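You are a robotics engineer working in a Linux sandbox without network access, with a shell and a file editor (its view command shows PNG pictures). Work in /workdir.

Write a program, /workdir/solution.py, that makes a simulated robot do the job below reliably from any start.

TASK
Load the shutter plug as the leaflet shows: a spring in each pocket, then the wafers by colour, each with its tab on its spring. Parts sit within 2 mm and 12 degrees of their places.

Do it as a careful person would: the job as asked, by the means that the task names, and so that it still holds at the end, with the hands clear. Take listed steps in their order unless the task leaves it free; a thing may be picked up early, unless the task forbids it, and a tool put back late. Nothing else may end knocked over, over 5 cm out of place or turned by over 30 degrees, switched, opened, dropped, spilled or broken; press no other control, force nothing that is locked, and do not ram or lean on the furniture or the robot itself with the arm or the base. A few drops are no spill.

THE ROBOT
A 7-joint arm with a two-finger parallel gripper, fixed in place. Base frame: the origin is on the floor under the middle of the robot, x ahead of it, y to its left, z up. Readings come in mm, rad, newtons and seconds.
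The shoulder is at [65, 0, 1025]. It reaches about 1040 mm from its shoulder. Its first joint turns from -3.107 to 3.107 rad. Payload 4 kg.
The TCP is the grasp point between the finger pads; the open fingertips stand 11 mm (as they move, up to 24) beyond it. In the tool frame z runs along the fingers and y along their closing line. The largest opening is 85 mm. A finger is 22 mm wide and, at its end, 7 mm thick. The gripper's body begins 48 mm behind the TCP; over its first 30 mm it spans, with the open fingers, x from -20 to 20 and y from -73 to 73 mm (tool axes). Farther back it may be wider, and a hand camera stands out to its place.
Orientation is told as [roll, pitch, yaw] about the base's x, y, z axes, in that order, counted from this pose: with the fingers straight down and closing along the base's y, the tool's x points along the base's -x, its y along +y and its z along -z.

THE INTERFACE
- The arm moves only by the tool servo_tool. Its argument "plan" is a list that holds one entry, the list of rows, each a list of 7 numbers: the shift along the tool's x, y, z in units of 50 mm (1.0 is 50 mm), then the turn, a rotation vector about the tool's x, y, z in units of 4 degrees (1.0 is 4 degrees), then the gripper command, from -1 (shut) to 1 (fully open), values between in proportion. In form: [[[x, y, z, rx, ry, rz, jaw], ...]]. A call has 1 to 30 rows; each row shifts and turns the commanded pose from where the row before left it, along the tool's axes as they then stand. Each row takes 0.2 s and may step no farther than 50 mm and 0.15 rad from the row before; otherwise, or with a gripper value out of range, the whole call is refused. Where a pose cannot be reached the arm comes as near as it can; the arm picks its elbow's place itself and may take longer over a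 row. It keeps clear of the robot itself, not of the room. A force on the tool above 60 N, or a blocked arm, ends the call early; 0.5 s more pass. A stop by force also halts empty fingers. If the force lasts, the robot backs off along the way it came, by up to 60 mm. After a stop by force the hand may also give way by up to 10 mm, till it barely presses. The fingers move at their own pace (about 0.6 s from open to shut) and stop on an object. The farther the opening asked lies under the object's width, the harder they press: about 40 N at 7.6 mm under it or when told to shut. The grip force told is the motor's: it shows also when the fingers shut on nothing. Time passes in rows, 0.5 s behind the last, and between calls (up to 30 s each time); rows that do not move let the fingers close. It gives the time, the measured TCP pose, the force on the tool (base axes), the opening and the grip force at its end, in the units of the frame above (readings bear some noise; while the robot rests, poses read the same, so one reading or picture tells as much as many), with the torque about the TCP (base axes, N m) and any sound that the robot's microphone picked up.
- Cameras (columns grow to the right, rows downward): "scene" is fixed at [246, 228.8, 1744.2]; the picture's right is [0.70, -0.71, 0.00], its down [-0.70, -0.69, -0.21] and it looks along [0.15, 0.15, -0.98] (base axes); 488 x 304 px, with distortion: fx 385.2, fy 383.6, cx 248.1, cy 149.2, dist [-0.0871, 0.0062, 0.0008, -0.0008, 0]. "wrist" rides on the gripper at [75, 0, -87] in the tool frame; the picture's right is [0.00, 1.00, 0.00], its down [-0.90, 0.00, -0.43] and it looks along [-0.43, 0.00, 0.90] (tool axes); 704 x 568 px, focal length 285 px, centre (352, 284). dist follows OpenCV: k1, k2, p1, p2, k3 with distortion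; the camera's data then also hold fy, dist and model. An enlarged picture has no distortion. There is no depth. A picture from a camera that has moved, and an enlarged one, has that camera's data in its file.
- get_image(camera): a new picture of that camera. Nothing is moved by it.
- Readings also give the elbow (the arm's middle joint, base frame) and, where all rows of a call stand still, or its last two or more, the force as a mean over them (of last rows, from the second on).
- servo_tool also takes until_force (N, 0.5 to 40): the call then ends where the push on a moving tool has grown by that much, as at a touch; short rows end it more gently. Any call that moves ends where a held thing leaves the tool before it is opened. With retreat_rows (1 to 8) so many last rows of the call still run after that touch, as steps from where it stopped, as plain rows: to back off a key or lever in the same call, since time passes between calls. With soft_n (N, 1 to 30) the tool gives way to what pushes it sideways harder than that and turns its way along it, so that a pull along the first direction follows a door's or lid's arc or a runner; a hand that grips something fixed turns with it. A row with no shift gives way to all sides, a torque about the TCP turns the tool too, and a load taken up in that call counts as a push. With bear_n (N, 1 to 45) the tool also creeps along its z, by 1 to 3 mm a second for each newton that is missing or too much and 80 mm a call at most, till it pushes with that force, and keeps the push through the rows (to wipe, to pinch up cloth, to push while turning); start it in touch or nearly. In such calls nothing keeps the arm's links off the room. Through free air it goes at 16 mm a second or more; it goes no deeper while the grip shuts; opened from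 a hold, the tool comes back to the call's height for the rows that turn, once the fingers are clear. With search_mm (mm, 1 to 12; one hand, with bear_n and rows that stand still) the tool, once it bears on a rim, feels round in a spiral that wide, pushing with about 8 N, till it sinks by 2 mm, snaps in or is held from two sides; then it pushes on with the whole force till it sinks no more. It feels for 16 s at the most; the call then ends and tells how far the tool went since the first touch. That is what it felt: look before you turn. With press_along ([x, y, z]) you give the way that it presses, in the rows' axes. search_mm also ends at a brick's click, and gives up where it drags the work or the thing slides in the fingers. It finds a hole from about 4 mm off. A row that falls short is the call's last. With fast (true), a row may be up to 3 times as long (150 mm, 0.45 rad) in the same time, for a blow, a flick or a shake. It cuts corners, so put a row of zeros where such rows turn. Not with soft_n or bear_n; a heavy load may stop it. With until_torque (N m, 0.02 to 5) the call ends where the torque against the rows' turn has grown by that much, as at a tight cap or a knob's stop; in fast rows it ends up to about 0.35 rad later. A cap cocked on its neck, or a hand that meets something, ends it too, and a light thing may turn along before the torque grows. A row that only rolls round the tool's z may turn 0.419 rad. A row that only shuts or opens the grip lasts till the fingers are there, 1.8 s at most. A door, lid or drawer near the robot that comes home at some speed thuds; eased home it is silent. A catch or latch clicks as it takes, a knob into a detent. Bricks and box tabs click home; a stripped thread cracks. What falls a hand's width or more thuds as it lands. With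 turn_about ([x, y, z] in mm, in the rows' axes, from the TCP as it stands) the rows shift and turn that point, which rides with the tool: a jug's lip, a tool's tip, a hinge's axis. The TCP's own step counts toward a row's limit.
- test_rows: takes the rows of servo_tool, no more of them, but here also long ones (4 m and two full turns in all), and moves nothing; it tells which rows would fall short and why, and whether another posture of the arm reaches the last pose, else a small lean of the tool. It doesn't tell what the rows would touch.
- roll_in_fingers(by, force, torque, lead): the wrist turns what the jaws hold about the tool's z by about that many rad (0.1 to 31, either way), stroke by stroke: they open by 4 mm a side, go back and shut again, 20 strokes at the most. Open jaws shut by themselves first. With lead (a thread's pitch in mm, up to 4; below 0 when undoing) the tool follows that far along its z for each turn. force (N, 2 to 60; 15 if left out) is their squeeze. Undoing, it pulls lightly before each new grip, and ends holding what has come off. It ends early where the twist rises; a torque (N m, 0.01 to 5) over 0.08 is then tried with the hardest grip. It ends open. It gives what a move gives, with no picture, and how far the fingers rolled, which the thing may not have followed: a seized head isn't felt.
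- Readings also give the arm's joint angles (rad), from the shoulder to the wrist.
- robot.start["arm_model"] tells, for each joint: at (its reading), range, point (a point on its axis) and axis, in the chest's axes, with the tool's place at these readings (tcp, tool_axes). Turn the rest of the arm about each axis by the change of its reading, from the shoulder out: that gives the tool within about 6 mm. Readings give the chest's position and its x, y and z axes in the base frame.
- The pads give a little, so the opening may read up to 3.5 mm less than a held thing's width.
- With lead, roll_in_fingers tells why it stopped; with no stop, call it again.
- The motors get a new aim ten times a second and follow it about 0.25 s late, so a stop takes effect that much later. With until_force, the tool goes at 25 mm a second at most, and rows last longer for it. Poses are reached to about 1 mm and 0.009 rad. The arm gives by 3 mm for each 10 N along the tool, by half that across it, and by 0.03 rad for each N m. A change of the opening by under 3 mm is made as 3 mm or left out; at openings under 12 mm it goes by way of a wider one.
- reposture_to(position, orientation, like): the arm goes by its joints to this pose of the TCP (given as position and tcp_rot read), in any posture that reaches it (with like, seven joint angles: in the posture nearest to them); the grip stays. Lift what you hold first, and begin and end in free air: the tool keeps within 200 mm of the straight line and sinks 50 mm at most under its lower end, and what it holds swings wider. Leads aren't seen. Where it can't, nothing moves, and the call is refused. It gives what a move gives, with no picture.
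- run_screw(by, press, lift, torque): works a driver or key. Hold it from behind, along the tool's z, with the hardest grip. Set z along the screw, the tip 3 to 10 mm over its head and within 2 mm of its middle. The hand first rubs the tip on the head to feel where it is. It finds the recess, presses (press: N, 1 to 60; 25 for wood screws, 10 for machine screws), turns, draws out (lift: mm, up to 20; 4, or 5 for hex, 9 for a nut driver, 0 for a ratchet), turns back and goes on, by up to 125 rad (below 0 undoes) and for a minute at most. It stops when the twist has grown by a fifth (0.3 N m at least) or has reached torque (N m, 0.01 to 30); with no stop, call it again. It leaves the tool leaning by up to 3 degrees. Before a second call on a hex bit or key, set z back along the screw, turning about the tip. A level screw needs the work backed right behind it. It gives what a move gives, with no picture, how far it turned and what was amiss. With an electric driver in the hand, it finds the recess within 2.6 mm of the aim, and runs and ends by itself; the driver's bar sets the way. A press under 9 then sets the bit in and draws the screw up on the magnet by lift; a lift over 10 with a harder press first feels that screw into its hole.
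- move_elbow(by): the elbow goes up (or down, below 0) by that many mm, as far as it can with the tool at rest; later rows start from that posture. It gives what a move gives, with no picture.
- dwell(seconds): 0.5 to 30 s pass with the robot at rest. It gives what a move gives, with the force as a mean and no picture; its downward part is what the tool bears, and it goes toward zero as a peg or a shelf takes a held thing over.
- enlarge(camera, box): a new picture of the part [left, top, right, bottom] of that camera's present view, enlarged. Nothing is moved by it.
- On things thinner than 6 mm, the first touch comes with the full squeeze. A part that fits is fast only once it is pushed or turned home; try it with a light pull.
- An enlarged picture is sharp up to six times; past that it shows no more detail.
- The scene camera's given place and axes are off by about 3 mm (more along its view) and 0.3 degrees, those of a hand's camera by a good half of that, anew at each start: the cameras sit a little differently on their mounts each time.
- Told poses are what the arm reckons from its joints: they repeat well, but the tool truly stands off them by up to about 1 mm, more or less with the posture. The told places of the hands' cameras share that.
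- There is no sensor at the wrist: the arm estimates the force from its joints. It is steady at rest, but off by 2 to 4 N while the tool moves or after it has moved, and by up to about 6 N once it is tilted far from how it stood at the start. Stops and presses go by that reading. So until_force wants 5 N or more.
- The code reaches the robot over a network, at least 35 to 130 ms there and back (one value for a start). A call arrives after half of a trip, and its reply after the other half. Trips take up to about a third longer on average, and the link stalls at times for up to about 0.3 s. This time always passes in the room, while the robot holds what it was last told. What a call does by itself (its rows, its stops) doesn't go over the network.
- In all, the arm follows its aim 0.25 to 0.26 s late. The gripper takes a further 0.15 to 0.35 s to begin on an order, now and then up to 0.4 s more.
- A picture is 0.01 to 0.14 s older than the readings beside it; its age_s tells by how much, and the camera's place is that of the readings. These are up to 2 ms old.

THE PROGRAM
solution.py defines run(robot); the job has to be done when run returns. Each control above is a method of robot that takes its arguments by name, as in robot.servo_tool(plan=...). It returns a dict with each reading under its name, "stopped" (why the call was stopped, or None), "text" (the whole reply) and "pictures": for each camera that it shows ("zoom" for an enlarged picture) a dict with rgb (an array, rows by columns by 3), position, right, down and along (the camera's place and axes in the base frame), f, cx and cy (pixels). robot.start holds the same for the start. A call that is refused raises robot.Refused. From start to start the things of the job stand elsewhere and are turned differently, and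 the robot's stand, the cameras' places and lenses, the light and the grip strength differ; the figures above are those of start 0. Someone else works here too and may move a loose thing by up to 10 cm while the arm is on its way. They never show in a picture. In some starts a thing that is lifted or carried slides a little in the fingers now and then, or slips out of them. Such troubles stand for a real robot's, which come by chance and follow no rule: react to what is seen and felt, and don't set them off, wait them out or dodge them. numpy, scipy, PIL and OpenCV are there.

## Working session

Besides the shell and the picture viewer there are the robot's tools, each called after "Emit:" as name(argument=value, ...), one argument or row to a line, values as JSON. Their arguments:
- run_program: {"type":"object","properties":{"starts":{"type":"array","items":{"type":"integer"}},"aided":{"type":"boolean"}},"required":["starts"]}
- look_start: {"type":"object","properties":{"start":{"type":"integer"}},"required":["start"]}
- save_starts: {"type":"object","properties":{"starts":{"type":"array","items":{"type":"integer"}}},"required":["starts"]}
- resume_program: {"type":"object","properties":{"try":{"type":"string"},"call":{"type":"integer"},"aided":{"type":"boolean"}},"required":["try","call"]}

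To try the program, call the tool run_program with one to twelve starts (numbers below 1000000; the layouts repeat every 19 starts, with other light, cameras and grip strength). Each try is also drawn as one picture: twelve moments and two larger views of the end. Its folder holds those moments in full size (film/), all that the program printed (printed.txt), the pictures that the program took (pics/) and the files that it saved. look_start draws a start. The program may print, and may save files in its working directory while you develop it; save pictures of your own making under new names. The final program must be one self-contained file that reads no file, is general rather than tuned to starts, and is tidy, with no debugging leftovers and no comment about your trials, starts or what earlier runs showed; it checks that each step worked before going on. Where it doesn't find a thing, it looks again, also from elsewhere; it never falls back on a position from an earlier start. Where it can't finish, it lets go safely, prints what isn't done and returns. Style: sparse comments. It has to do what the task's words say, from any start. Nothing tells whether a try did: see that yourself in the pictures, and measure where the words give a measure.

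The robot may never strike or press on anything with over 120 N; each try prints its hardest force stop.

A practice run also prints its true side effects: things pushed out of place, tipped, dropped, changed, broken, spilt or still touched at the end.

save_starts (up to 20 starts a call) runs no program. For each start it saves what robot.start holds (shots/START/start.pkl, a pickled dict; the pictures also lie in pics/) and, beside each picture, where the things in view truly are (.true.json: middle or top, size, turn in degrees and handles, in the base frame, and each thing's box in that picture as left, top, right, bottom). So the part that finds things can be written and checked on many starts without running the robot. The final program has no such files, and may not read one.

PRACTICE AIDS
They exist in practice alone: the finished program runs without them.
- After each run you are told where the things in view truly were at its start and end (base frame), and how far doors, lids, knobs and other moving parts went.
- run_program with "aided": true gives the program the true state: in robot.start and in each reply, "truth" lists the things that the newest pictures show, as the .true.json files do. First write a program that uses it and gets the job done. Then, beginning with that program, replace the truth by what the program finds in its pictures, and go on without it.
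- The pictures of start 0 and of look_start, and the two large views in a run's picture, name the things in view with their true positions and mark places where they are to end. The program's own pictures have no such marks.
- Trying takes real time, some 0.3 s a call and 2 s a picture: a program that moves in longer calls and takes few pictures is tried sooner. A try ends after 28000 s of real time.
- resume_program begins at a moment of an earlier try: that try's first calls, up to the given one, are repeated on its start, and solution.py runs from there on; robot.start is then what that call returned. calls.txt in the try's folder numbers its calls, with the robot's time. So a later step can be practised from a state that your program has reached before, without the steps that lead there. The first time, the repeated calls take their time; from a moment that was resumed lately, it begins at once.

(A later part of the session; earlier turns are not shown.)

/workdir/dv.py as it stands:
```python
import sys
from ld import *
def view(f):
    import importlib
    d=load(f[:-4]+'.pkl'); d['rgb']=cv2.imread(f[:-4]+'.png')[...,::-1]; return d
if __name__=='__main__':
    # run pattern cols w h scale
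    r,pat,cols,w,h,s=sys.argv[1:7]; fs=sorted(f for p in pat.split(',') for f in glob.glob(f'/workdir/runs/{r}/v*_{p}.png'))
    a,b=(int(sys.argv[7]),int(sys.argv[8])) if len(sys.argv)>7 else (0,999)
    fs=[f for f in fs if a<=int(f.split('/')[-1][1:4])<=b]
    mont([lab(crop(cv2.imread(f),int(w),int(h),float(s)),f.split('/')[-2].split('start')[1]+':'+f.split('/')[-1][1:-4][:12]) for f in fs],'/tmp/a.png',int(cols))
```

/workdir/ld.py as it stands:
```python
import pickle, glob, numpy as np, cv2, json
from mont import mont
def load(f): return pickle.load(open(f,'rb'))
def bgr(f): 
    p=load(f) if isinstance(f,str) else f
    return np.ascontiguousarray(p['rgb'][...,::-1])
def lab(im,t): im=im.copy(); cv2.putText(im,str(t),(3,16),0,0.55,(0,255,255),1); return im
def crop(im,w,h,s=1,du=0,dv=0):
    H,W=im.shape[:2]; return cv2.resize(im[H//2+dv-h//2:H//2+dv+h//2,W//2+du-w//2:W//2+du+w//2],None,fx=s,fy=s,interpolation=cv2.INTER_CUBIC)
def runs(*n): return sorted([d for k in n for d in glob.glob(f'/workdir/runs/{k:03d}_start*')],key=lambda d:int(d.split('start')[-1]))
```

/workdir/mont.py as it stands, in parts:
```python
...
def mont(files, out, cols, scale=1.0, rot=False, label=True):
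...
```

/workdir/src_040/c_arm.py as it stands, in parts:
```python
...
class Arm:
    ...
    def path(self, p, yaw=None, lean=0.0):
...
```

View /tmp/a.png

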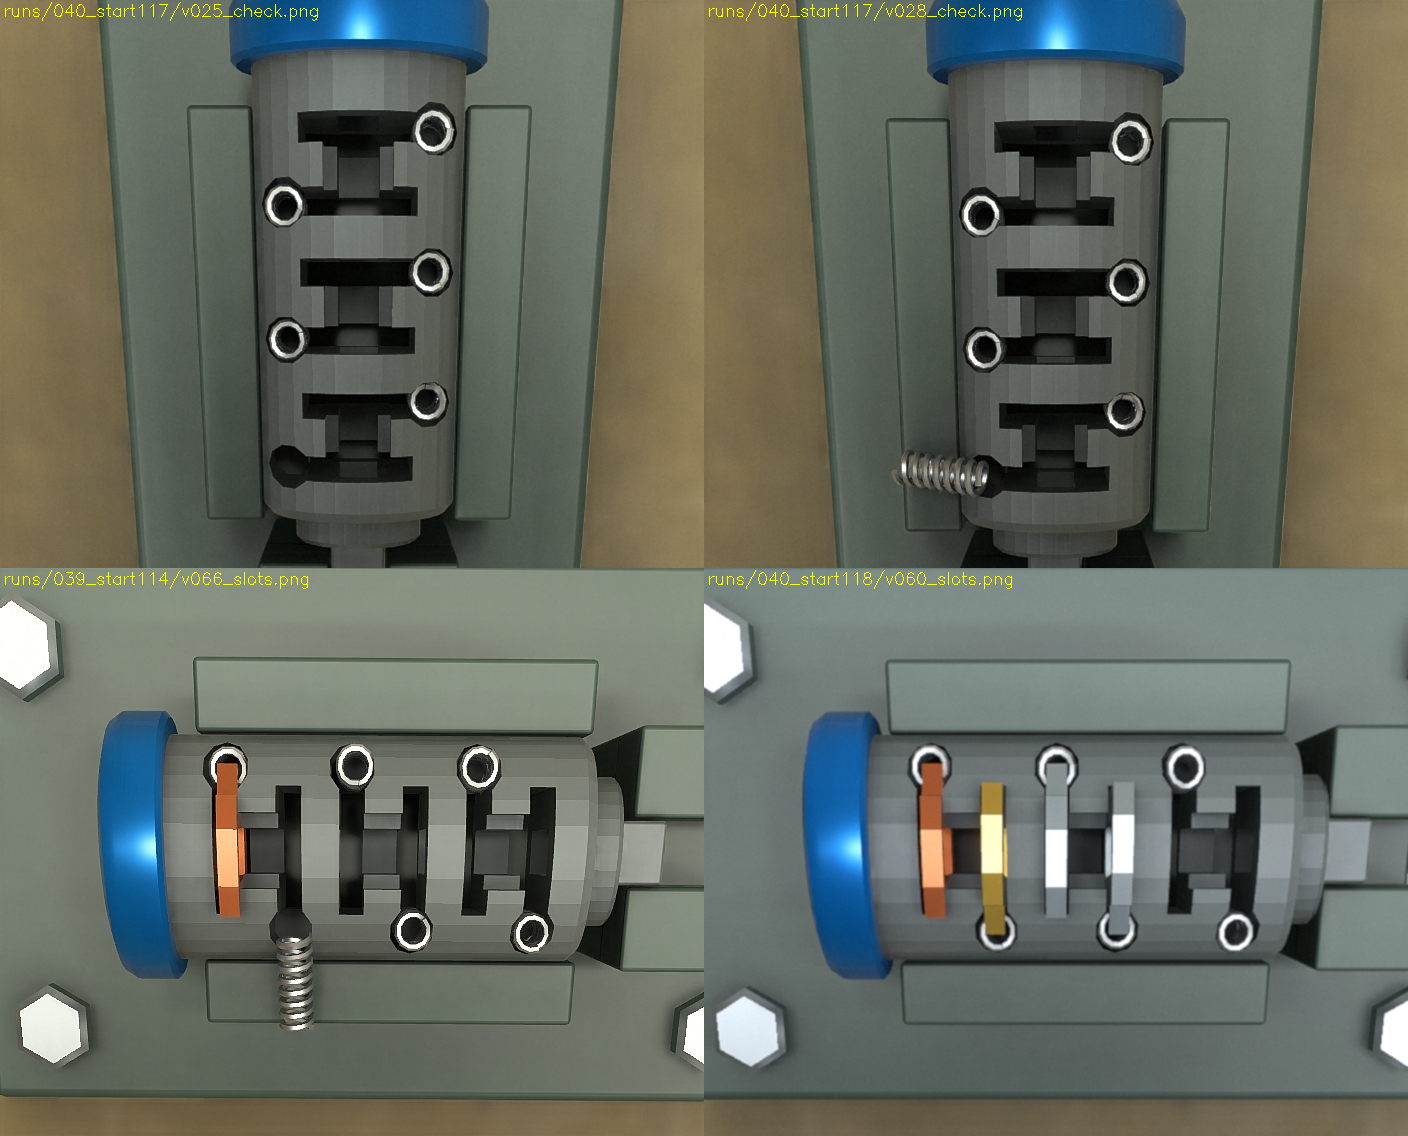

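Emit:
run_program(
  starts=[120,121,122,123,124,125,126,127,128,129,130,131],
)

```text
start 120: the program ran to its end; ended at 702 s after 419 calls; force stops 0; side effects: none; picture: runs/042_start120/film.png
truly, at the start (base frame, mm): 
truly, at the end (base frame, mm): wafer spring middle [607.0, 336.0, 778.0], turned 0.0 degrees; copper wafer middle [609.0, 347.0, 778.0], turned -45.0 degrees; wafer spring middle [598.0, 345.0, 778.0], turned 157.0 degrees; brass wafer middle [611.0, 341.0, 778.0], turned 135.0 degrees; wafer spring middle [613.0, 352.0, 778.0], turned -59.0 degrees; steel wafer middle [602.0, 350.0, 778.0], turned 135.0 degrees; wafer spring middle [589.0, 355.0, 778.0], turned -13.0 degrees; steel wafer middle [600.0, 356.0, 778.0], turned -45.0 degrees; wafer spring middle [604.0, 361.0, 778.0], turned 19.0 degrees; copper wafer middle [591.0, 366.0, 778.0], turned -45.0 degrees; wafer spring middle [595.0, 370.0, 778.0], turned 46.0 degrees; brass wafer middle [593.0, 359.0, 778.0], turned 135.0 degrees; shutter plug middle [601.0, 353.0, 776.0], turned -45.0 degrees; wafer holder middle [541.0, 194.0, 749.0], turned -61.0 degrees; spring holder middle [460.0, 453.0, 750.0], turned -45.0 degrees; leaflet middle [763.0, 583.0, 873.0], turned -38.0 degrees

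start 121: the program ran to its end; ended at 701 s after 428 calls; force stops 0; side effects: none; picture: runs/042_start121/film.png
truly, at the start (base frame, mm): copper wafer middle [476.0, 252.0, 763.0], turned -48.0 degrees; brass wafer middle [401.0, 335.0, 763.0], turned -48.0 degrees; steel wafer middle [438.0, 293.0, 763.0], turned -48.0 degrees; steel wafer middle [420.0, 314.0, 763.0], turned -48.0 degrees; copper wafer middle [457.0, 272.0, 763.0], turned -48.0 degrees; wafer holder middle [428.0, 303.0, 749.0], turned -48.0 degrees; shutter plug middle [495.0, 460.0, 776.0], turned -45.0 degrees; spring holder middle [354.0, 559.0, 750.0], turned -45.0 degrees
truly, at the end (base frame, mm): wafer spring middle [497.0, 468.0, 778.0], turned 134.0 degrees; copper wafer middle [502.0, 455.0, 778.0], turned -45.0 degrees; wafer spring middle [506.0, 460.0, 778.0], turned 120.0 degrees; brass wafer middle [504.0, 448.0, 779.0], turned 136.0 degrees; wafer spring middle [481.0, 462.0, 778.0], turned -179.0 degrees; steel wafer middle [495.0, 457.0, 778.0], turned 135.0 degrees; wafer spring middle [491.0, 453.0, 778.0], turned -25.0 degrees; steel wafer middle [493.0, 464.0, 778.0], turned -45.0 degrees; wafer spring middle [488.0, 478.0, 778.0], turned 138.0 degrees; copper wafer middle [483.0, 473.0, 778.0], turned -45.0 degrees; wafer spring middle [500.0, 444.0, 778.0], turned 13.0 degrees; brass wafer middle [486.0, 467.0, 778.0], turned 136.0 degrees; shutter plug middle [494.0, 460.0, 776.0], turned -45.0 degrees; leaflet middle [669.0, 514.0, 873.0], turned -38.0 degrees; wafer holder middle [428.0, 303.0, 749.0], turned -48.0 degrees; spring holder middle [354.0, 559.0, 750.0], turned -45.0 degrees

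start 122: the program ran to its end; ended at 883 s after 548 calls; force stops 0; side effects: none; picture: runs/042_start122/film.png
truly, at the start (base frame, mm): wafer spring middle [271.0, 677.0, 746.0], turned 120.0 degrees; copper wafer middle [621.0, 317.0, 763.0], turned -13.0 degrees; brass wafer middle [512.0, 342.0, 763.0], turned -13.0 degrees; steel wafer middle [567.0, 329.0, 763.0], turned -13.0 degrees; steel wafer middle [539.0, 336.0, 763.0], turned -13.0 degrees; copper wafer middle [594.0, 323.0, 763.0], turned -13.0 degrees; brass wafer middle [485.0, 348.0, 763.0], turned -13.0 degrees; spring holder middle [388.0, 405.0, 750.0], turned -34.0 degrees; wafer holder middle [553.0, 331.0, 749.0], turned -13.0 degrees; shutter plug middle [530.0, 495.0, 776.0], turned -45.0 degrees
truly, at the end (base frame, mm): wafer spring middle [525.0, 512.0, 778.0], turned 120.0 degrees; copper wafer middle [538.0, 489.0, 778.0], turned -45.0 degrees; wafer spring middle [536.0, 478.0, 778.0], turned -23.0 degrees; brass wafer middle [541.0, 482.0, 778.0], turned 135.0 degrees; wafer spring middle [534.0, 503.0, 778.0], turned -62.0 degrees; steel wafer middle [532.0, 492.0, 778.0], turned 135.0 degrees; wafer spring middle [543.0, 494.0, 778.0], turned 80.0 degrees; steel wafer middle [529.0, 498.0, 778.0], turned -46.0 degrees; wafer spring middle [518.0, 496.0, 778.0], turned 158.0 degrees; copper wafer middle [520.0, 507.0, 778.0], turned -45.0 degrees; wafer spring middle [527.0, 487.0, 778.0], turned 30.0 degrees; brass wafer middle [523.0, 501.0, 778.0], turned 135.0 degrees; shutter plug middle [531.0, 495.0, 776.0], turned -45.0 degrees; wafer holder middle [552.0, 331.0, 749.0], turned -13.0 degrees; spring holder middle [386.0, 408.0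, 750.0], turned -36.0 degrees; leaflet middle [622.0, 702.0, 873.0], turned -55.0 degrees

start 123: the program ran to its end; ended at 659 s after 415 calls; force stops 0; side effects: none; picture: runs/042_start123/film.png
truly, at the start (base frame, mm): copper wafer middle [546.0, 269.0, 763.0], turned -39.0 degrees; steel wafer middle [502.0, 304.0, 763.0], turned -39.0 degrees; copper wafer middle [524.0, 286.0, 763.0], turned -39.0 degrees; brass wafer middle [437.0, 356.0, 763.0], turned -39.0 degrees
truly, at the end (base frame, mm): wafer spring middle [507.0, 459.0, 778.0], turned 117.0 degrees; copper wafer middle [502.0, 454.0, 778.0], turned -45.0 degrees; wafer spring middle [482.0, 461.0, 778.0], turned -55.0 degrees; brass wafer middle [505.0, 448.0, 778.0], turned 135.0 degrees; wafer spring middle [500.0, 443.0, 778.0], turned -57.0 degrees; steel wafer middle [496.0, 457.0, 778.0], turned 135.0 degrees; wafer spring middle [491.0, 452.0, 778.0], turned -120.0 degrees; steel wafer middle [493.0, 463.0, 778.0], turned -45.0 degrees; wafer spring middle [497.0, 468.0, 778.0], turned -91.0 degrees; copper wafer middle [484.0, 472.0, 778.0], turned -45.0 degrees; wafer spring middle [488.0, 477.0, 778.0], turned -22.0 degrees; brass wafer middle [487.0, 466.0, 778.0], turned 135.0 degrees; shutter plug middle [495.0, 460.0, 776.0], turned -45.0 degrees; wafer holder middle [490.0, 311.0, 749.0], turned -39.0 degrees; leaflet middle [571.0, 712.0, 873.0], turned -45.0 degrees; spring holder middle [354.0, 559.0, 750.0], turned -45.0 degrees

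start 124: the program ran to its end; ended at 719 s after 441 calls; force stops 0; side effects: none; picture: runs/042_start124/film.png
truly, at the start (base frame, mm): copper wafer middle [697.0, 199.0, 763.0], turned -42.0 degrees; brass wafer middle [614.0, 275.0, 763.0], turned -42.0 degrees; steel wafer middle [655.0, 237.0, 763.0], turned -42.0 degrees; steel wafer middle [635.0, 256.0, 763.0], turned -42.0 degrees; copper wafer middle [676.0, 218.0, 763.0], turned -42.0 degrees; brass wafer middle [593.0, 293.0, 763.0], turned -42.0 degrees; spring holder middle [354.0, 488.0, 750.0], turned -45.0 degrees; shutter plug middle [495.0, 389.0, 776.0], turned -45.0 degrees
truly, at the end (base frame, mm): wafer spring middle [507.0, 388.0, 778.0], turned 30.0 degrees; copper wafer middle [503.0, 383.0, 778.0], turned -45.0 degrees; wafer spring middle [490.0, 406.0, 778.0], turned -32.0 degrees; brass wafer middle [505.0, 377.0, 779.0], turned 135.0 degrees; wafer spring middle [483.0, 390.0, 778.0], turned 57.0 degrees; steel wafer middle [496.0, 386.0, 778.0], turned 135.0 degrees; wafer spring middle [501.0, 372.0, 778.0], turned 175.0 degrees; steel wafer middle [494.0, 392.0, 778.0], turned -45.0 degrees; wafer spring middle [492.0, 381.0, 778.0], turned 30.0 degrees; copper wafer middle [485.0, 401.0, 778.0], turned -45.0 degrees; wafer spring middle [498.0, 397.0, 778.0], turned 57.0 degrees; brass wafer middle [487.0, 395.0, 778.0], turned 135.0 degrees; shutter plug middle [495.0, 389.0, 776.0], turned -45.0 degrees; leaflet middle [597.0, 523.0, 873.0], turned -48.0 degrees; spring holder middle [354.0, 488.0, 750.0], turned -45.0 degrees; wafer holder middle [644.0, 245.0, 749.0], turned -42.0 degrees

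start 125: the program ran to its end; ended at 1238 s after 830 calls; force stops 0; side effects: none; picture: runs/042_start125/film.png
truly, at the start (base frame, mm): spring holder middle [283.0, 488.0, 750.0], turned -45.0 degrees; shutter plug middle [424.0, 389.0, 776.0], turned -45.0 degrees
truly, at the end (base frame, mm): copper wafer middle [521.0, 134.0, 763.0], turned -18.0 degrees; brass wafer middle [414.0, 168.0, 763.0], turned -18.0 degrees; steel wafer middle [467.0, 151.0, 763.0], turned -18.0 degrees; steel wafer middle [442.0, 162.0, 763.0], turned -18.0 degrees; wafer holder middle [454.0, 154.0, 749.0], turned -18.0 degrees; shutter plug middle [424.0, 389.0, 776.0], turned -45.0 degrees

start 126: the program ran to its end; ended at 678 s after 420 calls; force stops 0; side effects: none; picture: runs/042_start126/film.png
truly, at the start (base frame, mm): spring holder middle [389.0, 453.0, 750.0], turned -45.0 degrees; shutter plug middle [530.0, 354.0, 776.0], turned -45.0 degrees; leaflet middle [602.0, 571.0, 873.0], turned -47.0 degrees
truly, at the end (base frame, mm): wafer spring middle [542.0, 353.0, 778.0], turned 179.0 degrees; copper wafer middle [537.0, 348.0, 779.0], turned -45.0 degrees; wafer spring middle [526.0, 347.0, 778.0], turned -100.0 degrees; brass wafer middle [540.0, 342.0, 778.0], turned 135.0 degrees; wafer spring middle [524.0, 371.0, 778.0], turned 147.0 degrees; steel wafer middle [531.0, 351.0, 778.0], turned 135.0 degrees; wafer spring middle [517.0, 356.0, 778.0], turned -124.0 degrees; steel wafer middle [528.0, 358.0, 778.0], turned -45.0 degrees; wafer spring middle [532.0, 362.0, 778.0], turned -55.0 degrees; copper wafer middle [519.0, 366.0, 778.0], turned -45.0 degrees; wafer spring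 middle [535.0, 337.0, 778.0], turned 119.0 degrees; brass wafer middle [522.0, 360.0, 778.0], turned 135.0 degrees; shutter plug middle [530.0, 354.0, 776.0], turned -45.0 degrees; leaflet middle [602.0, 571.0, 873.0], turned -47.0 degrees; spring holder middle [389.0, 453.0, 750.0], turned -45.0 degrees; wafer holder middle [607.0, 159.0, 749.0], turned -28.0 degrees

start 127: the program ran to its end; ended at 701 s after 410 calls; force stops 0; side effects: none; picture: runs/042_start127/film.png
truly, at the start (base frame, mm): spring holder middle [283.0, 488.0, 750.0], turned -45.0 degrees; shutter plug middle [424.0, 389.0, 776.0], turned -45.0 degrees
truly, at the end (base frame, mm): wafer spring middle [412.0, 390.0, 778.0], turned 62.0 degrees; copper wafer middle [432.0, 383.0, 778.0], turned -45.0 degrees; wafer spring middle [437.0, 387.0, 778.0], turned 78.0 degrees; brass wafer middle [435.0, 376.0, 778.0], turned 136.0 degrees; wafer spring middle [430.0, 372.0, 778.0], turned -50.0 degrees; steel wafer middle [425.0, 386.0, 779.0], turned 135.0 degrees; wafer spring middle [427.0, 397.0, 778.0], turned 179.0 degrees; steel wafer middle [423.0, 392.0, 778.0], turned -45.0 degrees; wafer spring middle [421.0, 381.0, 778.0], turned 161.0 degrees; copper wafer middle [413.0, 401.0, 778.0], turned -45.0 degrees; wafer spring middle [418.0, 406.0, 778.0], turned -9.0 degrees; brass wafer middle [416.0, 395.0, 778.0], turned 135.0 degrees; shutter plug middle [424.0, 389.0, 776.0], turned -45.0 degrees; leaflet middle [611.0, 517.0, 873.0], turned -48.0 degrees; spring holder middle [283.0, 488.0, 750.0], turned -45.0 degrees; wafer holder middle [567.0, 249.0, 749.0], turned -76.0 degrees

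start 128: the program ran to its end; ended at 764 s after 472 calls; force stops 0; side effects: none; picture: runs/042_start128/film.png
truly, at the start (base frame, mm): copper wafer middle [502.0, 188.0, 763.0], turned -29.0 degrees; wafer spring middle [260.0, 467.0, 742.0], turned -24.0 degrees; brass wafer middle [404.0, 243.0, 763.0], turned -29.0 degrees; wafer spring middle [344.0, 491.0, 746.0], turned -87.0 degrees; steel wafer middle [453.0, 215.0, 763.0], turned -29.0 degrees; steel wafer middle [428.0, 229.0, 763.0], turned -29.0 degrees; copper wafer middle [477.0, 202.0, 763.0], turned -29.0 degrees; brass wafer middle [379.0, 256.0, 763.0], turned -29.0 degrees; shutter plug middle [460.0, 354.0, 776.0], turned -45.0 degrees; wafer holder middle [440.0, 221.0, 749.0], turned -29.0 degrees; leaflet middle [584.0, 556.0, 873.0], turned -43.0 degrees; spring holder middle [319.0, 456.0, 750.0], turned -45.0 degrees
truly, at the end (base frame, mm): wafer spring middle [456.0, 346.0, 778.0], turned -149.0 degrees; copper wafer middle [467.0, 348.0, 779.0], turned -45.0 degrees; wafer spring middle [465.0, 337.0, 778.0], turned -22.0 degrees; brass wafer middle [470.0, 341.0, 778.0], turned 135.0 degrees; wafer spring middle [463.0, 361.0, 778.0], turned -89.0 degrees; steel wafer middle [461.0, 350.0, 778.0], turned 135.0 degrees; wafer spring middle [447.0, 355.0, 778.0], turned 17.0 degrees; steel wafer middle [458.0, 357.0, 778.0], turned -45.0 degrees; wafer spring middle [453.0, 371.0, 778.0], turned 141.0 degrees; copper wafer middle [449.0, 366.0, 778.0], turned -45.0 degrees; wafer spring middle [472.0, 352.0, 778.0], turned -102.0 degrees; brass wafer middle [452.0, 359.0, 778.0], turned 136.0 degrees; shutter plug middle [460.0, 353.0, 776.0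], turned -45.0 degrees; wafer holder middle [439.0, 221.0, 749.0], turned -29.0 degrees; leaflet middle [584.0, 556.0, 873.0], turned -43.0 degrees; spring holder middle [319.0, 456.0, 750.0], turned -45.0 degrees

start 129: the program ran to its end; ended at 692 s after 417 calls; force stops 0; side effects: none; picture: runs/042_start129/film.png
truly, at the start (base frame, mm): copper wafer middle [494.0, 129.0, 763.0], turned -31.0 degrees; brass wafer middle [398.0, 187.0, 763.0], turned -31.0 degrees; wafer spring middle [309.0, 411.0, 746.0], turned 70.0 degrees; steel wafer middle [422.0, 173.0, 763.0], turned -31.0 degrees; wafer spring middle [301.0, 387.0, 746.0], turned -99.0 degrees; copper wafer middle [470.0, 144.0, 763.0], turned -31.0 degrees; wafer spring middle [339.0, 308.0, 746.0], turned 165.0 degrees; brass wafer middle [374.0, 202.0, 763.0], turned -31.0 degrees; wafer holder middle [433.0, 164.0, 749.0], turned -31.0 degrees; shutter plug middle [460.0, 354.0, 776.0], turned -45.0 degrees
truly, at the end (base frame, mm): wafer spring middle [471.0, 353.0, 778.0], turned -68.0 degrees; copper wafer middle [467.0, 348.0, 778.0], turned -45.0 degrees; wafer spring middle [462.0, 362.0, 778.0], turned 179.0 degrees; brass wafer middle [470.0, 342.0, 778.0], turned 135.0 degrees; wafer spring middle [453.0, 371.0, 778.0], turned 46.0 degrees; steel wafer middle [461.0, 351.0, 778.0], turned 135.0 degrees; wafer spring middle [456.0, 346.0, 778.0], turned -152.0 degrees; steel wafer middle [458.0, 357.0, 778.0], turned -45.0 degrees; wafer spring middle [465.0, 337.0, 778.0], turned -90.0 degrees; copper wafer middle [449.0, 366.0, 778.0], turned -45.0 degrees; wafer spring middle [446.0, 355.0, 778.0], turned 165.0 degrees; brass wafer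 middle [451.0, 360.0, 778.0], turned 135.0 degrees; shutter plug middle [459.0, 354.0, 776.0], turned -45.0 degrees; leaflet middle [551.0, 513.0, 873.0], turned -48.0 degrees; spring holder middle [318.0, 453.0, 750.0], turned -45.0 degrees; wafer holder middle [433.0, 164.0, 749.0], turned -31.0 degrees

start 130: the program ran to its end; ended at 1173 s after 735 calls; force stops 0; side effects: none; picture: runs/042_start130/film.png
truly, at the start (base frame, mm): wafer spring middle [425.0, 492.0, 742.0], turned -137.0 degrees; brass wafer middle [613.0, 417.0, 763.0], turned -43.0 degrees
truly, at the end (base frame, mm): wafer spring middle [446.0, 427.0, 778.0], turned 120.0 degrees; copper wafer middle [466.0, 419.0, 778.0], turned -45.0 degrees; wafer spring middle [470.0, 424.0, 778.0], turned 125.0 degrees; brass wafer middle [469.0, 413.0, 778.0], turned 135.0 degrees; wafer spring middle [455.0, 418.0, 778.0], turned 101.0 degrees; steel wafer middle [460.0, 422.0, 778.0], turned 135.0 degrees; wafer spring middle [462.0, 433.0, 778.0], turned -63.0 degrees; steel wafer middle [457.0, 429.0, 779.0], turned -45.0 degrees; wafer spring middle [452.0, 442.0, 778.0], turned -121.0 degrees; copper wafer middle [448.0, 438.0, 778.0], turned -45.0 degrees; wafer spring middle [464.0, 409.0, 778.0], turned 72.0 degrees; brass wafer middle [450.0, 431.0, 778.0], turned 135.0 degrees; shutter plug middle [458.0, 425.0, 776.0], turned -45.0 degrees; spring holder middle [309.0, 372.0, 750.0], turned -41.0 degrees; leaflet middle [543.0, 692.0, 873.0], turned -43.0 degrees; wafer holder middle [664.0, 368.0, 749.0], turned -43.0 degrees

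start 131: the program ran to its end; ended at 684 s after 420 calls; force stops 0; side effects: none; picture: runs/042_start131/film.png
truly, at the start (base frame, mm): brass wafer middle [635.0, 313.0, 763.0], turned -26.0 degrees; copper wafer middle [711.0, 276.0, 763.0], turned -26.0 degrees; brass wafer middle [610.0, 325.0, 763.0], turned -26.0 degrees; shutter plug middle [530.0, 424.0, 776.0], turned -45.0 degrees; wafer holder middle [672.0, 293.0, 749.0], turned -26.0 degrees
truly, at the end (base frame, mm): wafer spring middle [518.0, 426.0, 778.0], turned 61.0 degrees; copper wafer middle [538.0, 419.0, 778.0], turned -45.0 degrees; wafer spring middle [527.0, 417.0, 778.0], turned 151.0 degrees; brass wafer middle [541.0, 412.0, 778.0], turned 135.0 degrees; wafer spring middle [543.0, 423.0, 778.0], turned 15.0 degrees; steel wafer middle [531.0, 422.0, 778.0], turned 136.0 degrees; wafer spring middle [524.0, 442.0, 778.0], turned 144.0 degrees; steel wafer middle [529.0, 428.0, 779.0], turned -45.0 degrees; wafer spring middle [536.0, 408.0, 778.0], turned -130.0 degrees; copper wafer middle [519.0, 437.0, 778.0], turned -45.0 degrees; wafer spring middle [533.0, 432.0, 778.0], turned -154.0 degrees; brass wafer middle [522.0, 431.0, 778.0], turned 135.0 degrees; shutter plug middle [530.0, 424.0, 776.0], turned -45.0 degrees; spring holder middle [389.0, 523.0, 750.0], turned -45.0 degrees; wafer holder middle [672.0, 293.0, 749.0], turned -26.0 degrees; leaflet middle [667.0, 680.0, 873.0], turned -55.0 degrees
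```

```bash
cd /workdir && for d in runs/042_*; do echo "$d: $(grep -c MISSED $d/log.txt) $(grep 'Done\|Not done' $d/log.txt)"; grep "Trying\|STOP" $d/log.txt; done; grep -v "^lower\|^touch" runs/042_start125/log.txt | cut -c1-170 | head -330 | tail -300
```

```text
runs/042_start120: 0 Done: six springs and six wafers are in.
runs/042_start121: 0 Done: six springs and six wafers are in.
runs/042_start122: 2 Done: six springs and six wafers are in.
   STOP 100.1 stopped in row 1: the held thing left the tool; the commanded pose is now the measured one [321.5, 541.0, 792.5] 0.0
Trying again: stopped in row 1: the held thing left the tool; the commanded pose is now the measured one
   STOP 100.1 stopped in row 1: the held thing left the tool; the commanded pose is now the measured one [321.5, 541.0, 792.5] 0.0
Trying again: the fingers do not hold the part
runs/042_start123: 0 Done: six springs and six wafers are in.
runs/042_start124: 0 Done: six springs and six wafers are in.
runs/042_start125: 15 Not done (too many attempts failed). Counted from the blue end, springs [] and wafers [3, 4, 5, 6] are not in.
   STOP 252.6 stopped in row 1: the held thing left the tool; the commanded pose is now the measured one [270.3, 581.4, 787.1] 0.0
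Trying again: stopped in row 1: the held thing left the tool; the commanded pose is now the measured one
   STOP 252.6 stopped in row 1: the held thing left the tool; the commanded pose is now the measured one [270.3, 581.4, 787.1] 0.0
   STOP 474.6 stopped in row 5: the held thing left the tool; the commanded pose is now the measured one [439.6, 154.3, 804.3] 0.0
Trying again: stopped in row 5: the held thing left the tool; the commanded pose is now the measured one
   STOP 474.6 stopped in row 5: the held thing left the tool; the commanded pose is now the measured one [439.6, 154.3, 804.3] 0.0
Trying again: the wafer is not where it was
Trying again: the wafer is not where it was
Trying again: the wafer is not where it was
Trying again: the wafer is not where it was
Trying again: the wafer is not where it was
Trying again: the wafer is not where it was
Trying again: the wafer is not where it was
Trying again: the wafer is not where it was
Trying again: the wafer is not where it was
Trying again: the wafer is not where it was
Trying again: the wafer is not where it was
Trying again: the wafer is not where it was
Trying again: the wafer is not where it was
runs/042_start126: 0 Done: six springs and six wafers are in.
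runs/042_start127: 0 Done: six springs and six wafers are in.
runs/042_start128: 0 Done: six springs and six wafers are in.
runs/042_start129: 0 Done: six springs and six wafers are in.
runs/042_start130: 2 Done: six springs and six wafers are in.
Trying again: the wafer does not go into its slot
Trying again: the arm did not get there
runs/042_start131: 0 Done: six springs and six wafers are in.
release [-15.97   7.65   5.77] [0.5, -0.4, 1.8]
      [v010_check t=66.4]
slid -0.6000000000000014 [-0.65 -0.14 -0.42] 0.9617486338797814
pockets [ 0.27 -0.8  -0.72 -0.77 -0.69 -0.79] [ 0.79 -0.    0.03  0.04  0.06  0.04] [0.62 1.98 3.   0.91 0.96 2.9 ]
stray [13.07 -0.37  4.  ] 45 0.027273207902908325
      [v011_sight t=71.8]
ring [345.43 406.24 750.75] 0.78 coil [345.37 409.51 742.55] 90 0.038
grip 4 282.2686566439312 0.0
held [ 7.89 -0.   31.14] 3.8
      [v012_held t=93.9]
follow [-0.66  0.12 -0.13] 0.8169398907103825
slot 2 0 [-3.14  9.37 13.82]
drawn [-3.22  7.6   8.12]
release [-3.07  7.65  4.42] [0.5, -0.2, 2.9]
      [v013_check t=107.0]
slid 0.1999999999999993 [ 0.08 -0.43 -0.52] 0.9426229508196722
pockets [ 0.27 -0.76  0.31 -0.75 -0.67 -0.86] [ 0.61 -0.01  0.62  0.07  0.12  0.01] [0.69 1.93 0.25 0.91 0.96 2.96]
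stray [13.81 -0.9   4.  ] 45 0.029457783326506615
      [v014_sight t=112.4]
ring [269.57 457.95 750.75] 0.8 coil [272.8  458.11 742.55] 0 0.04
grip 4 246.2686566439312 0.0
held [ 7.1   0.   30.97] 3.8
      [v015_held t=134.4]
follow [ 0.38  0.03 -0.21] 0.9426229508196722
slot 4 0 [10.13  9.45 14.56]
drawn [9.84 7.53 8.26]
release [10.05  7.32  5.16] [0.8, 0.1, 2.7]
      [v016_check t=152.3]
slid -3.552713678800501e-15 [-0.13 -0.4  -0.57] 0.9153005464480874
pockets [ 0.25 -0.83  0.26 -0.84  0.27 -0.83] [ 0.79 -0.    0.48  0.06  0.57  0.01] [0.48 1.65 0.18 1.22 0.   2.66]
stray [-32.96  -0.57   4.  ] 135 0.028414567932486534
      [v017_sight t=157.8]
ring [354.62 525.65 750.75] 0.79 coil [354.7  522.46 742.55] 90 0.039
grip 4 -44.73134335606879 0.0
held [ 7.16 -0.   30.35] 3.8
      [v018_held t=175.7]
follow [-0.09  0.03 -0.01] 0.6078431372549019
slot 1 0 [-9.81 -9.3  13.87]
drawn [-9.58 -7.11  8.07]
release [-9.44 -7.11  5.17] [1.1, -0.2, 1.5]
      [v019_check t=188.6]
slid 0.09999999999999787 [ 0.05 -0.58 -0.11] 0.9207650273224044
pockets [ 0.29  0.21  0.28 -0.81  0.31 -0.83] [0.72 0.42 0.61 0.07 0.53 0.03] [0.44 0.04 0.2  1.31 0.04 2.57]
stray [13.82 -0.26  4.  ] 45 0.03231115639209747
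      [v020_sight t=194.2]
ring [245.05 485.53 750.75] 0.77 coil [248.02 485.59 742.55] 0 0.039
grip 4 237.2686566439312 0.0
held [ 7.54  0.   30.66] 3.8
      [v021_held t=211.0]
follow [ 0.12 -0.01 -0.29] 0.7983193277310925
slot 3 0 [ 3.22 -9.22 13.37]
drawn [ 3.23 -7.53  7.47]
release [ 3.23 -7.53  4.17] [-0.6, -0.9, 3.4]
      [v022_check t=229.2]
slid 0.09999999999999787 [ 0.1  -0.49 -0.08] 0.9098360655737705
pockets [ 0.28  0.25  0.34  0.22  0.33 -0.84] [0.54 0.41 0.62 0.7  0.44 0.05] [0.48 0.   0.23 0.69 0.   2.72]
stray [13.82 -0.05  4.  ] 45 0.030140118673443794
      [v023_tile t=235.3]
spot [-252.71   29.42  -28.  ]
      [v024_sight t=237.2]
ring [264.85 587.23 750.75] 0.85 coil [264.81 583.97 742.55] 90 0.039
grip 4 -44.73134335606879 0.0
held [ 7.56  0.   30.96] 3.8
   STOP 252.6 stopped in row 1: the held thing left the tool; the commanded pose is now the measured one [270.3, 581.4, 787.1] 0.0
Trying again: stopped in row 1: the held thing left the tool; the commanded pose is now the measured one
MISSED stopped in row 1: the held thing left the tool; the commanded pose is now the measured one [270.3 581.4 787.1] 0.0 [1.246, 0.977, 0.054, 1.141, -0.052, 1.023, 1.17
   STOP 252.6 stopped in row 1: the held thing left the tool; the commanded pose is now the measured one [270.3, 581.4, 787.1] 0.0
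      [v025_missed t=254.1]
      [v026_tile t=258.4]
spot [-253.12   28.82  -28.  ]
      [v027_check t=262.3]
slid 0.1999999999999993 [ 0.06 -0.2  -0.52] 0.912568306010929
pockets [ 0.25  0.22  0.25  0.27  0.31 -0.84] [0.75 0.47 0.66 0.49 0.54 0.04] [0.48 0.08 0.18 0.72 0.   2.66]
stray [13.82  0.16  4.  ] 45 0.030961958691477776
      [v028_sight t=268.1]
ring [265.26 587.26 750.75] 0.85 coil [265.15 583.99 742.55] 90 0.039
grip 4 -44.73134335606879 0.0
held [ 7.08 -0.   30.14] 3.8
      [v029_held t=291.4]
follow [ 0.14 -0.03 -0.32] 0.8907103825136612
slot 5 0 [16.54 -9.08 13.27]
drawn [16.26 -6.96  7.17]
release [16.05 -7.17  4.47] [-0.7, -1.3, 2.9]
      [v030_check t=309.6]
slid 0.09999999999999787 [-0.   -0.12 -0.36] 0.8989071038251366
pockets [0.29 0.26 0.25 0.24 0.35 0.2 ] [0.76 0.46 0.49 0.69 0.68 0.23] [0.57 0.18 0.11 0.54 0.11 0.57]
      [v031_plug t=314.7]
fit (array([424.45, 389.09, 776.4 ]), -44.62937500668951, 0.8722741433021807)
      [v032_plug t=316.0]
fit (array([424.58, 389.01, 776.58]), -44.6314569234074, 0.8761904761904762)
      [v033_slots t=317.9]
slid -0.7000000000000028 [-0.72  0.3  -0.29] 0.9180327868852459
slot 0 0.23515734 0.505048
slot 1 0.10922538 0.36337453
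slot 2 0.09936944 0.3696351
slot 3 0.10250974 0.3410724
slot 4 0.19425845 0.34966323
slot 5 0.22606146 0.3801561
tabs [None, None, None, None, None, None]
pockets [0.29 0.33 0.18 0.3  0.29 0.13] [0.67 0.34 0.67 0.45 0.64 0.41] [0.49 0.14 0.14 0.54 0.14 0.49]
      [v034_over t=320.9]
rack score 0.7963793277740479
rack (array([456.85, 158.87, 759.49]), 162.0)
      [v035_wafer t=323.8]
wafer 0 (array([388.05, 175.52, 774.49]), -17.442321441813302, 1, 'brass')
      [v036_wafer t=325.2]
wafer 1 (array([414.58, 166.86, 774.49]), -17.306432412079122, 1, 'brass')
      [v037_wafer t=326.6]
wafer 2 (array([441.39, 158.4 , 774.49]), -17.329190411309927, 1, 'steel')
      [v038_wafer t=327.9]
wafer 3 (array([468.09, 149.72, 774.48]), -17.682469931068507, 1, 'steel')
      [v039_wafer t=329.3]
wafer 4 (array([494.72, 140.86, 774.48]), -17.458322467728806, 1, 'copper')
      [v040_pre t=331.3]
side [ 0.21  0.04 -0.  ] 1.0
held [ 5.    0.   37.61] 1.9
      [v041_wheld t=350.0]
follow [ 0.72 -0.02  0.01] 0.746031746031746
slot 0 0 0 [-16.44  -0.43  17.11]
release [-16.43   0.53   1.83] 2.4129292899059465
      [v042_wrel t=361.3]
      [v043_wcheck t=365.3]
pressed -0.4873707088690935
      [v044_slots t=378.0]
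slid -0.40000000000000213 [-0.46  0.21 -0.39] 0.9096385542168675
slot 0 1.5305836 1.5893321
slot 1 0.13977353 0.37491667
slot 2 0.08809014 0.35817668
slot 3 0.11028277 0.36149484
slot 4 0.19608933 0.36283705
slot 5 0.22950411 0.39532906
tabs [('copper', True), None, None, None, None, None]
pockets [0.28 0.27 0.26 0.27 0.22] [0.47 0.69 0.42 0.67 0.2 ] [0.24 0.   0.47 0.23 0.51]
      [v045_wafer t=380.6]
wafer 0 (array([387.24, 175.2 , 774.48]), -17.99628397731372, 1, 'brass')
      [v046_pre t=386.8]
side [ 0.16 -0.41  0.  ] 0.8809523809523809
held [ 4.12 -0.   36.6 ] 1.9
      [v047_wheld t=408.1]
follow [-0.21  0.02 -0.01] 0.8700787401574803
slot 1 0 0 [-10.38   0.67  18.11]
blocked at [-9.91  1.77  9.43]
      [v048_wblock t=423.9]
slot 1 0.6 0 [-9.95 -0.25 17.22]
release [-10.04  -0.07   2.12] 1.71288128994604
      [v049_wrel t=437.6]
      [v050_wcheck t=441.6]
pressed -0.28711871005396006
      [v051_slots t=453.8]
slid -0.7000000000000028 [-0.76  0.44 -0.28] 0.9261744966442953
slot 0 1.4736814 1.504375
slot 1 1.5498942 1.3488127
slot 2 0.07653026 0.33932585
slot 3 0.07786641 0.32810596
slot 4 0.18550724 0.3287693
slot 5 0.21347167 0.39207065
tabs [('copper', True), ('brass', True), None, None, None, None]
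pockets [0.19 0.26 0.31 0.24] [0.66 0.39 0.69 0.2 ] [0.2  0.23 0.41 0.28]
      [v052_wafer t=456.5]
wafer 2 (array([440.27, 158.04, 774.48]), -17.65264743744035, 1, 'steel')
      [v053_pre t=458.4]
side [0.15 0.35 0.  ] 1.0
held [ 3.98 -0.   37.13] 1.9
   STOP 474.6 stopped in row 5: the held thing left the tool; the commanded pose is now the measured one [439.6, 154.3, 804.3] 0.0
Trying again: stopped in row 5: the held thing left the tool; the commanded pose is now the measured one
MISSED stopped in row 5: the held thing left the tool; the commanded pose is now the measured one [439.6 154.3 804.3] 0.0 [0.644, 0.607, 0.374, 1.969, -0.365, 0.632, 1.23
   STOP 474.6 stopped in row 5: the held thing left the tool; the commanded pose is now the measured one [439.6, 154.3, 804.3] 0.0
      [v054_missed t=476.2]
      [v055_tile t=478.6]
spot [ 255.26 -111.12  -28.  ]
spot [ 147.09 -166.89  -28.  ]
spot [ 201.64 -139.01  -28.  ]
spot [ 173.33 -150.26  -28.  ]
spot [ 173.23 -238.46  -28.  ]
      [v056_slots t=481.8]
slid 0.29999999999999716 [ 0.22  0.22 -0.56] 0.9228187919463087
slot 0 1.495743 1.5220416
slot 1 1.5481061 1.344261
slot 2 0.09048255 0.3515411
slot 3 0.08147927 0.3719522
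slot 4 0.1979805 0.36013138
slot 5 0.22444886 0.37826642
tabs [('copper', True), ('brass', True), None, None, None, None]
pockets [0.16 0.33 0.34 0.21] [0.65 0.38 0.67 0.25] [0.2  0.23 0.41 0.28]
      [v057_three t=484.5]
      [v058_three t=486.2]
      [v059_three t=488.0]
      [v060_three t=490.2]
      [v061_three t=491.9]
      [v062_three t=493.8]
pose [ 198.48 -139.23   25.01] [ 0.25  0.96 -0.08] 0.7771745582932587 60 steel
sunk False False
      [v063_three t=497.0]
      [v064_three t=498.7]
      [v065_three t=500.5]
pose [ 149.49 -165.11   23.64] [ 0.29  0.96 -0.03] 0.9147554144040998 354 copper
sunk True True
      [v066_three t=504.4]
      [v067_three t=506.0]
      [v068_three t=508.1]
pose [ 249.25 -115.29   24.7 ] [ 0.45  0.89 -0.08] 0.8700257881250487 340 copper
sunk False False
      [v069_over t=512.5]
rack score 0.7924145460128784
rack (array([454.71, 157.01, 759.49]), 162.0)
      [v070_wafer t=515.3]
wafer 0 None
      [v071_wafer t=516.6]
wafer 1 (array([413.55, 166.76, 774.49]), -17.522790120326533, 1, 'brass')
      [v072_wafer t=518.0]
wafer 2 (array([440.98, 158.89, 774.49]), -17.905299809607303, -1, 'steel')
      [v073_pre t=524.2]
side [17.39 -0.51 -0.04] 0.0
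Trying again: the wafer is not where it was
MISSED the wafer is not where it was [441.9 162.3 807.9] 13.4 [1.121, 0.887, 1.169, 1.965, -0.991, 1.023, -1.353]
      [v074_missed t=525.9]
      [v075_tile t=538.3]
spot [ 255.85 -112.09  -28.  ]
spot [ 147.69 -167.4   -28.  ]
spot [ 202.24 -139.51  -28.  ]
spot [ 173.93 -150.77  -28.  ]
spot [ 170.14 -232.41  -28.  ]
      [v076_slots t=541.3]
slid 0.29999999999999716 [ 0.31  0.47 -0.38] 0.9261744966442953
slot 0 1.4904268 1.527247
slot 1 1.5279164 1.2453344
slot 2 0.08201751 0.36566547
slot 3 0.08267376 0.36756814
slot 4 0.20522436 0.36471412
slot 5 0.2309765 0.40780613
tabs [('copper', True), ('brass', True), None, None, None, None]
pockets [0.18 0.31 0.34 0.23] [0.63 0.37 0.65 0.23] [0.2  0.23 0.41 0.28]
      [v077_three t=543.9]
      [v078_three t=545.5]
      [v079_three t=547.4]
      [v080_three t=549.4]
      [v081_three t=551.0]
      [v082_three t=552.9]
pose [ 149.44 -165.45   23.48] [ 0.3   0.95 -0.04] 0.9116437889371647 348 brass
sunk True True
      [v083_three t=557.0]
      [v084_three t=558.6]
      [v085_three t=560.5]
pose [ 198.62 -139.01   24.4 ] [ 0.29  0.95 -0.08] 0.7705178361836164 62 steel
sunk False False
      [v086_three t=564.1]
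      [v087_three t=565.7]
      [v088_three t=567.6]
pose [ 249.34 -115.09   24.76] [ 0.48  0.87 -0.08] 0.8739570352702916 404 copper
sunk False False
      [v089_over t=571.8]
rack score 0.7862423658370972
rack (array([454.71, 157.01, 759.49]), 163.0)
      [v090_wafer t=574.6]
wafer 0 None
      [v091_wafer t=575.9]
wafer 1 (array([413.39, 166.54, 774.49]), -17.60702853664301, 1, 'brass')
      [v092_wafer t=577.3]
wafer 2 (array([440.81, 158.77, 774.49]), -18.20342099528456, -1, 'steel')
      [v093_pre t=583.4]
side [21.32 -0.49 -0.04] 0.0
Trying again: the wafer is not where it was
MISSED the wafer is not where it was [441.5 162.7 807.6] 13.4 [0.981, 0.733, 0.876, 1.962, -0.778, 0.824, -1.552]
      [v094_missed t=585.1]
      [v095_tile t=598.2]
spot [ 255.38 -111.92  -28.  ]
spot [ 201.76 -139.81  -28.  ]
spot [ 147.21 -167.23  -28.  ]
spot [ 173.45 -150.6   -28.  ]
spot [ 169.43 -232.01  -28.  ]
      [v096_slots t=601.0]
slid 0.3999999999999986 [ 0.39  0.44 -0.57] 0.9228187919463087
slot 0 1.4905361 1.521724
slot 1 1.5239339 1.2351656
slot 2 0.0790506 0.34237248
slot 3 0.10947138 0.3410601
slot 4 0.20440061 0.35383636
slot 5 0.21984018 0.4634186
tabs [('copper', True), ('brass', True), None, None, None, None]
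pockets [0.22 0.2  0.31 0.16] [0.65 0.41 0.66 0.24] [0.2  0.22 0.43 0.28]
      [v097_three t=603.5]
      [v098_three t=605.2]
      [v099_three t=607.0]
      [v100_three t=609.0]
      [v101_three t=610.6]
      [v102_three t=612.5]
pose [ 149.33 -165.07   23.97] [ 0.26  0.97 -0.03] 0.9334374050130494 337 steel
sunk True True
      [v103_three t=615.7]
      [v104_three t=617.3]
      [v105_three t=619.2]
pose [ 198.58 -139.17   24.73] [ 0.27  0.96 -0.09] 0.7526538135169352 47 steel
sunk False False
      [v106_three t=622.5]
      [v107_three t=624.1]
      [v108_three t=626.0]
pose [ 249.16 -115.25   24.04] [ 0.35  0.94 -0.07] 0.8934502270833808 404 copper
sunk True False
      [v109_over t=630.0]
rack score 0.7891753911972046
```

View /workdir/runs/042_start125/film.png

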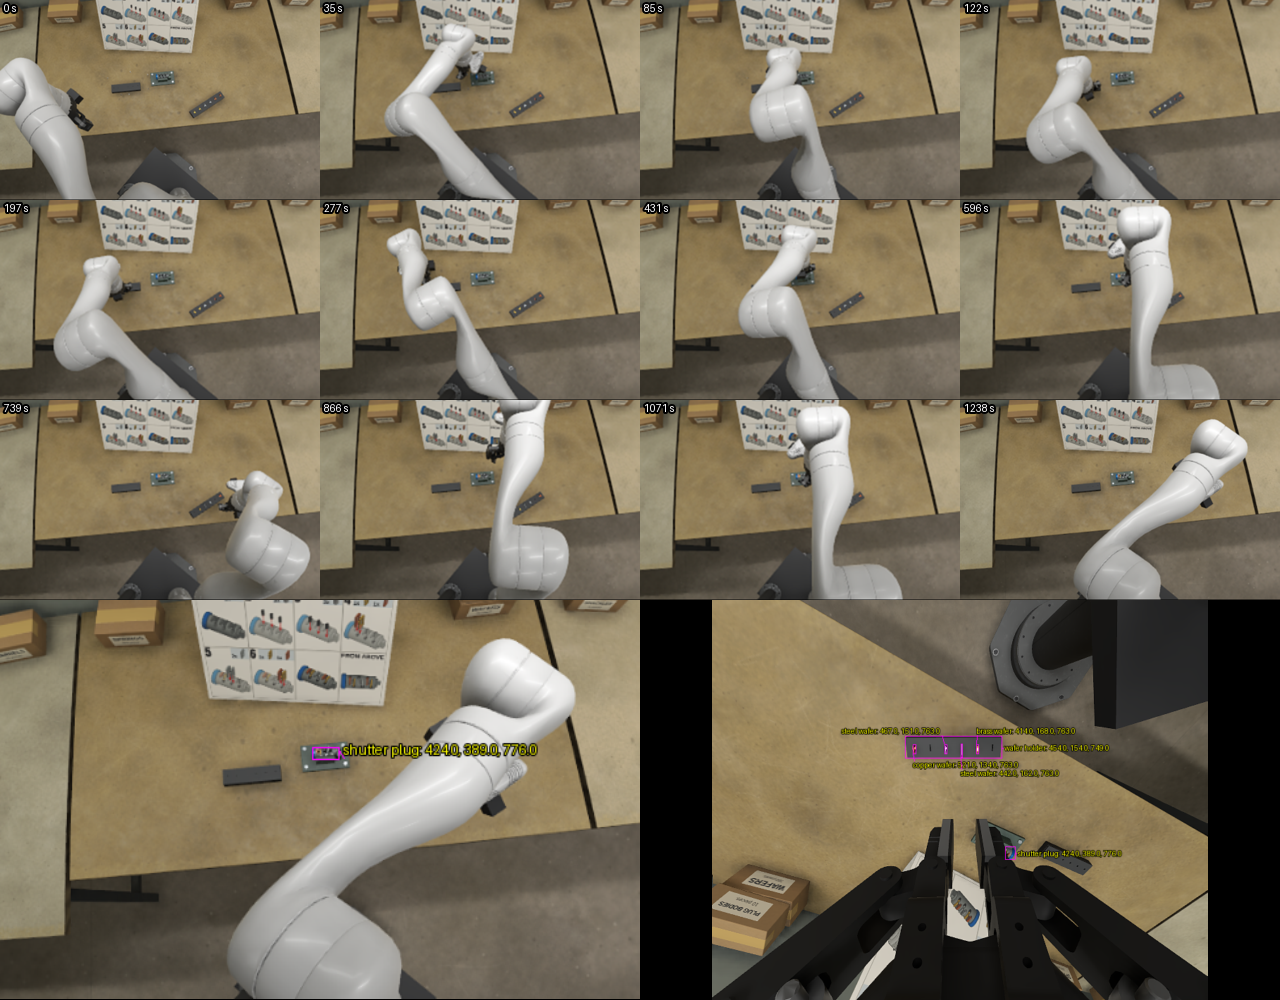

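```bash
cd /workdir && python3 - <<'E'
import sys; sys.path.insert(0,'/workdir')
from off import *
d='runs/042_start125/'
ims=[lab(cv2.imread(glob.glob(d+f'v{n:03d}*png')[0]),str(n)) for n in (52,53,54,72,73,74)]
mont(ims,'/tmp/a.png',3)
E
```

```text
(no output)
```

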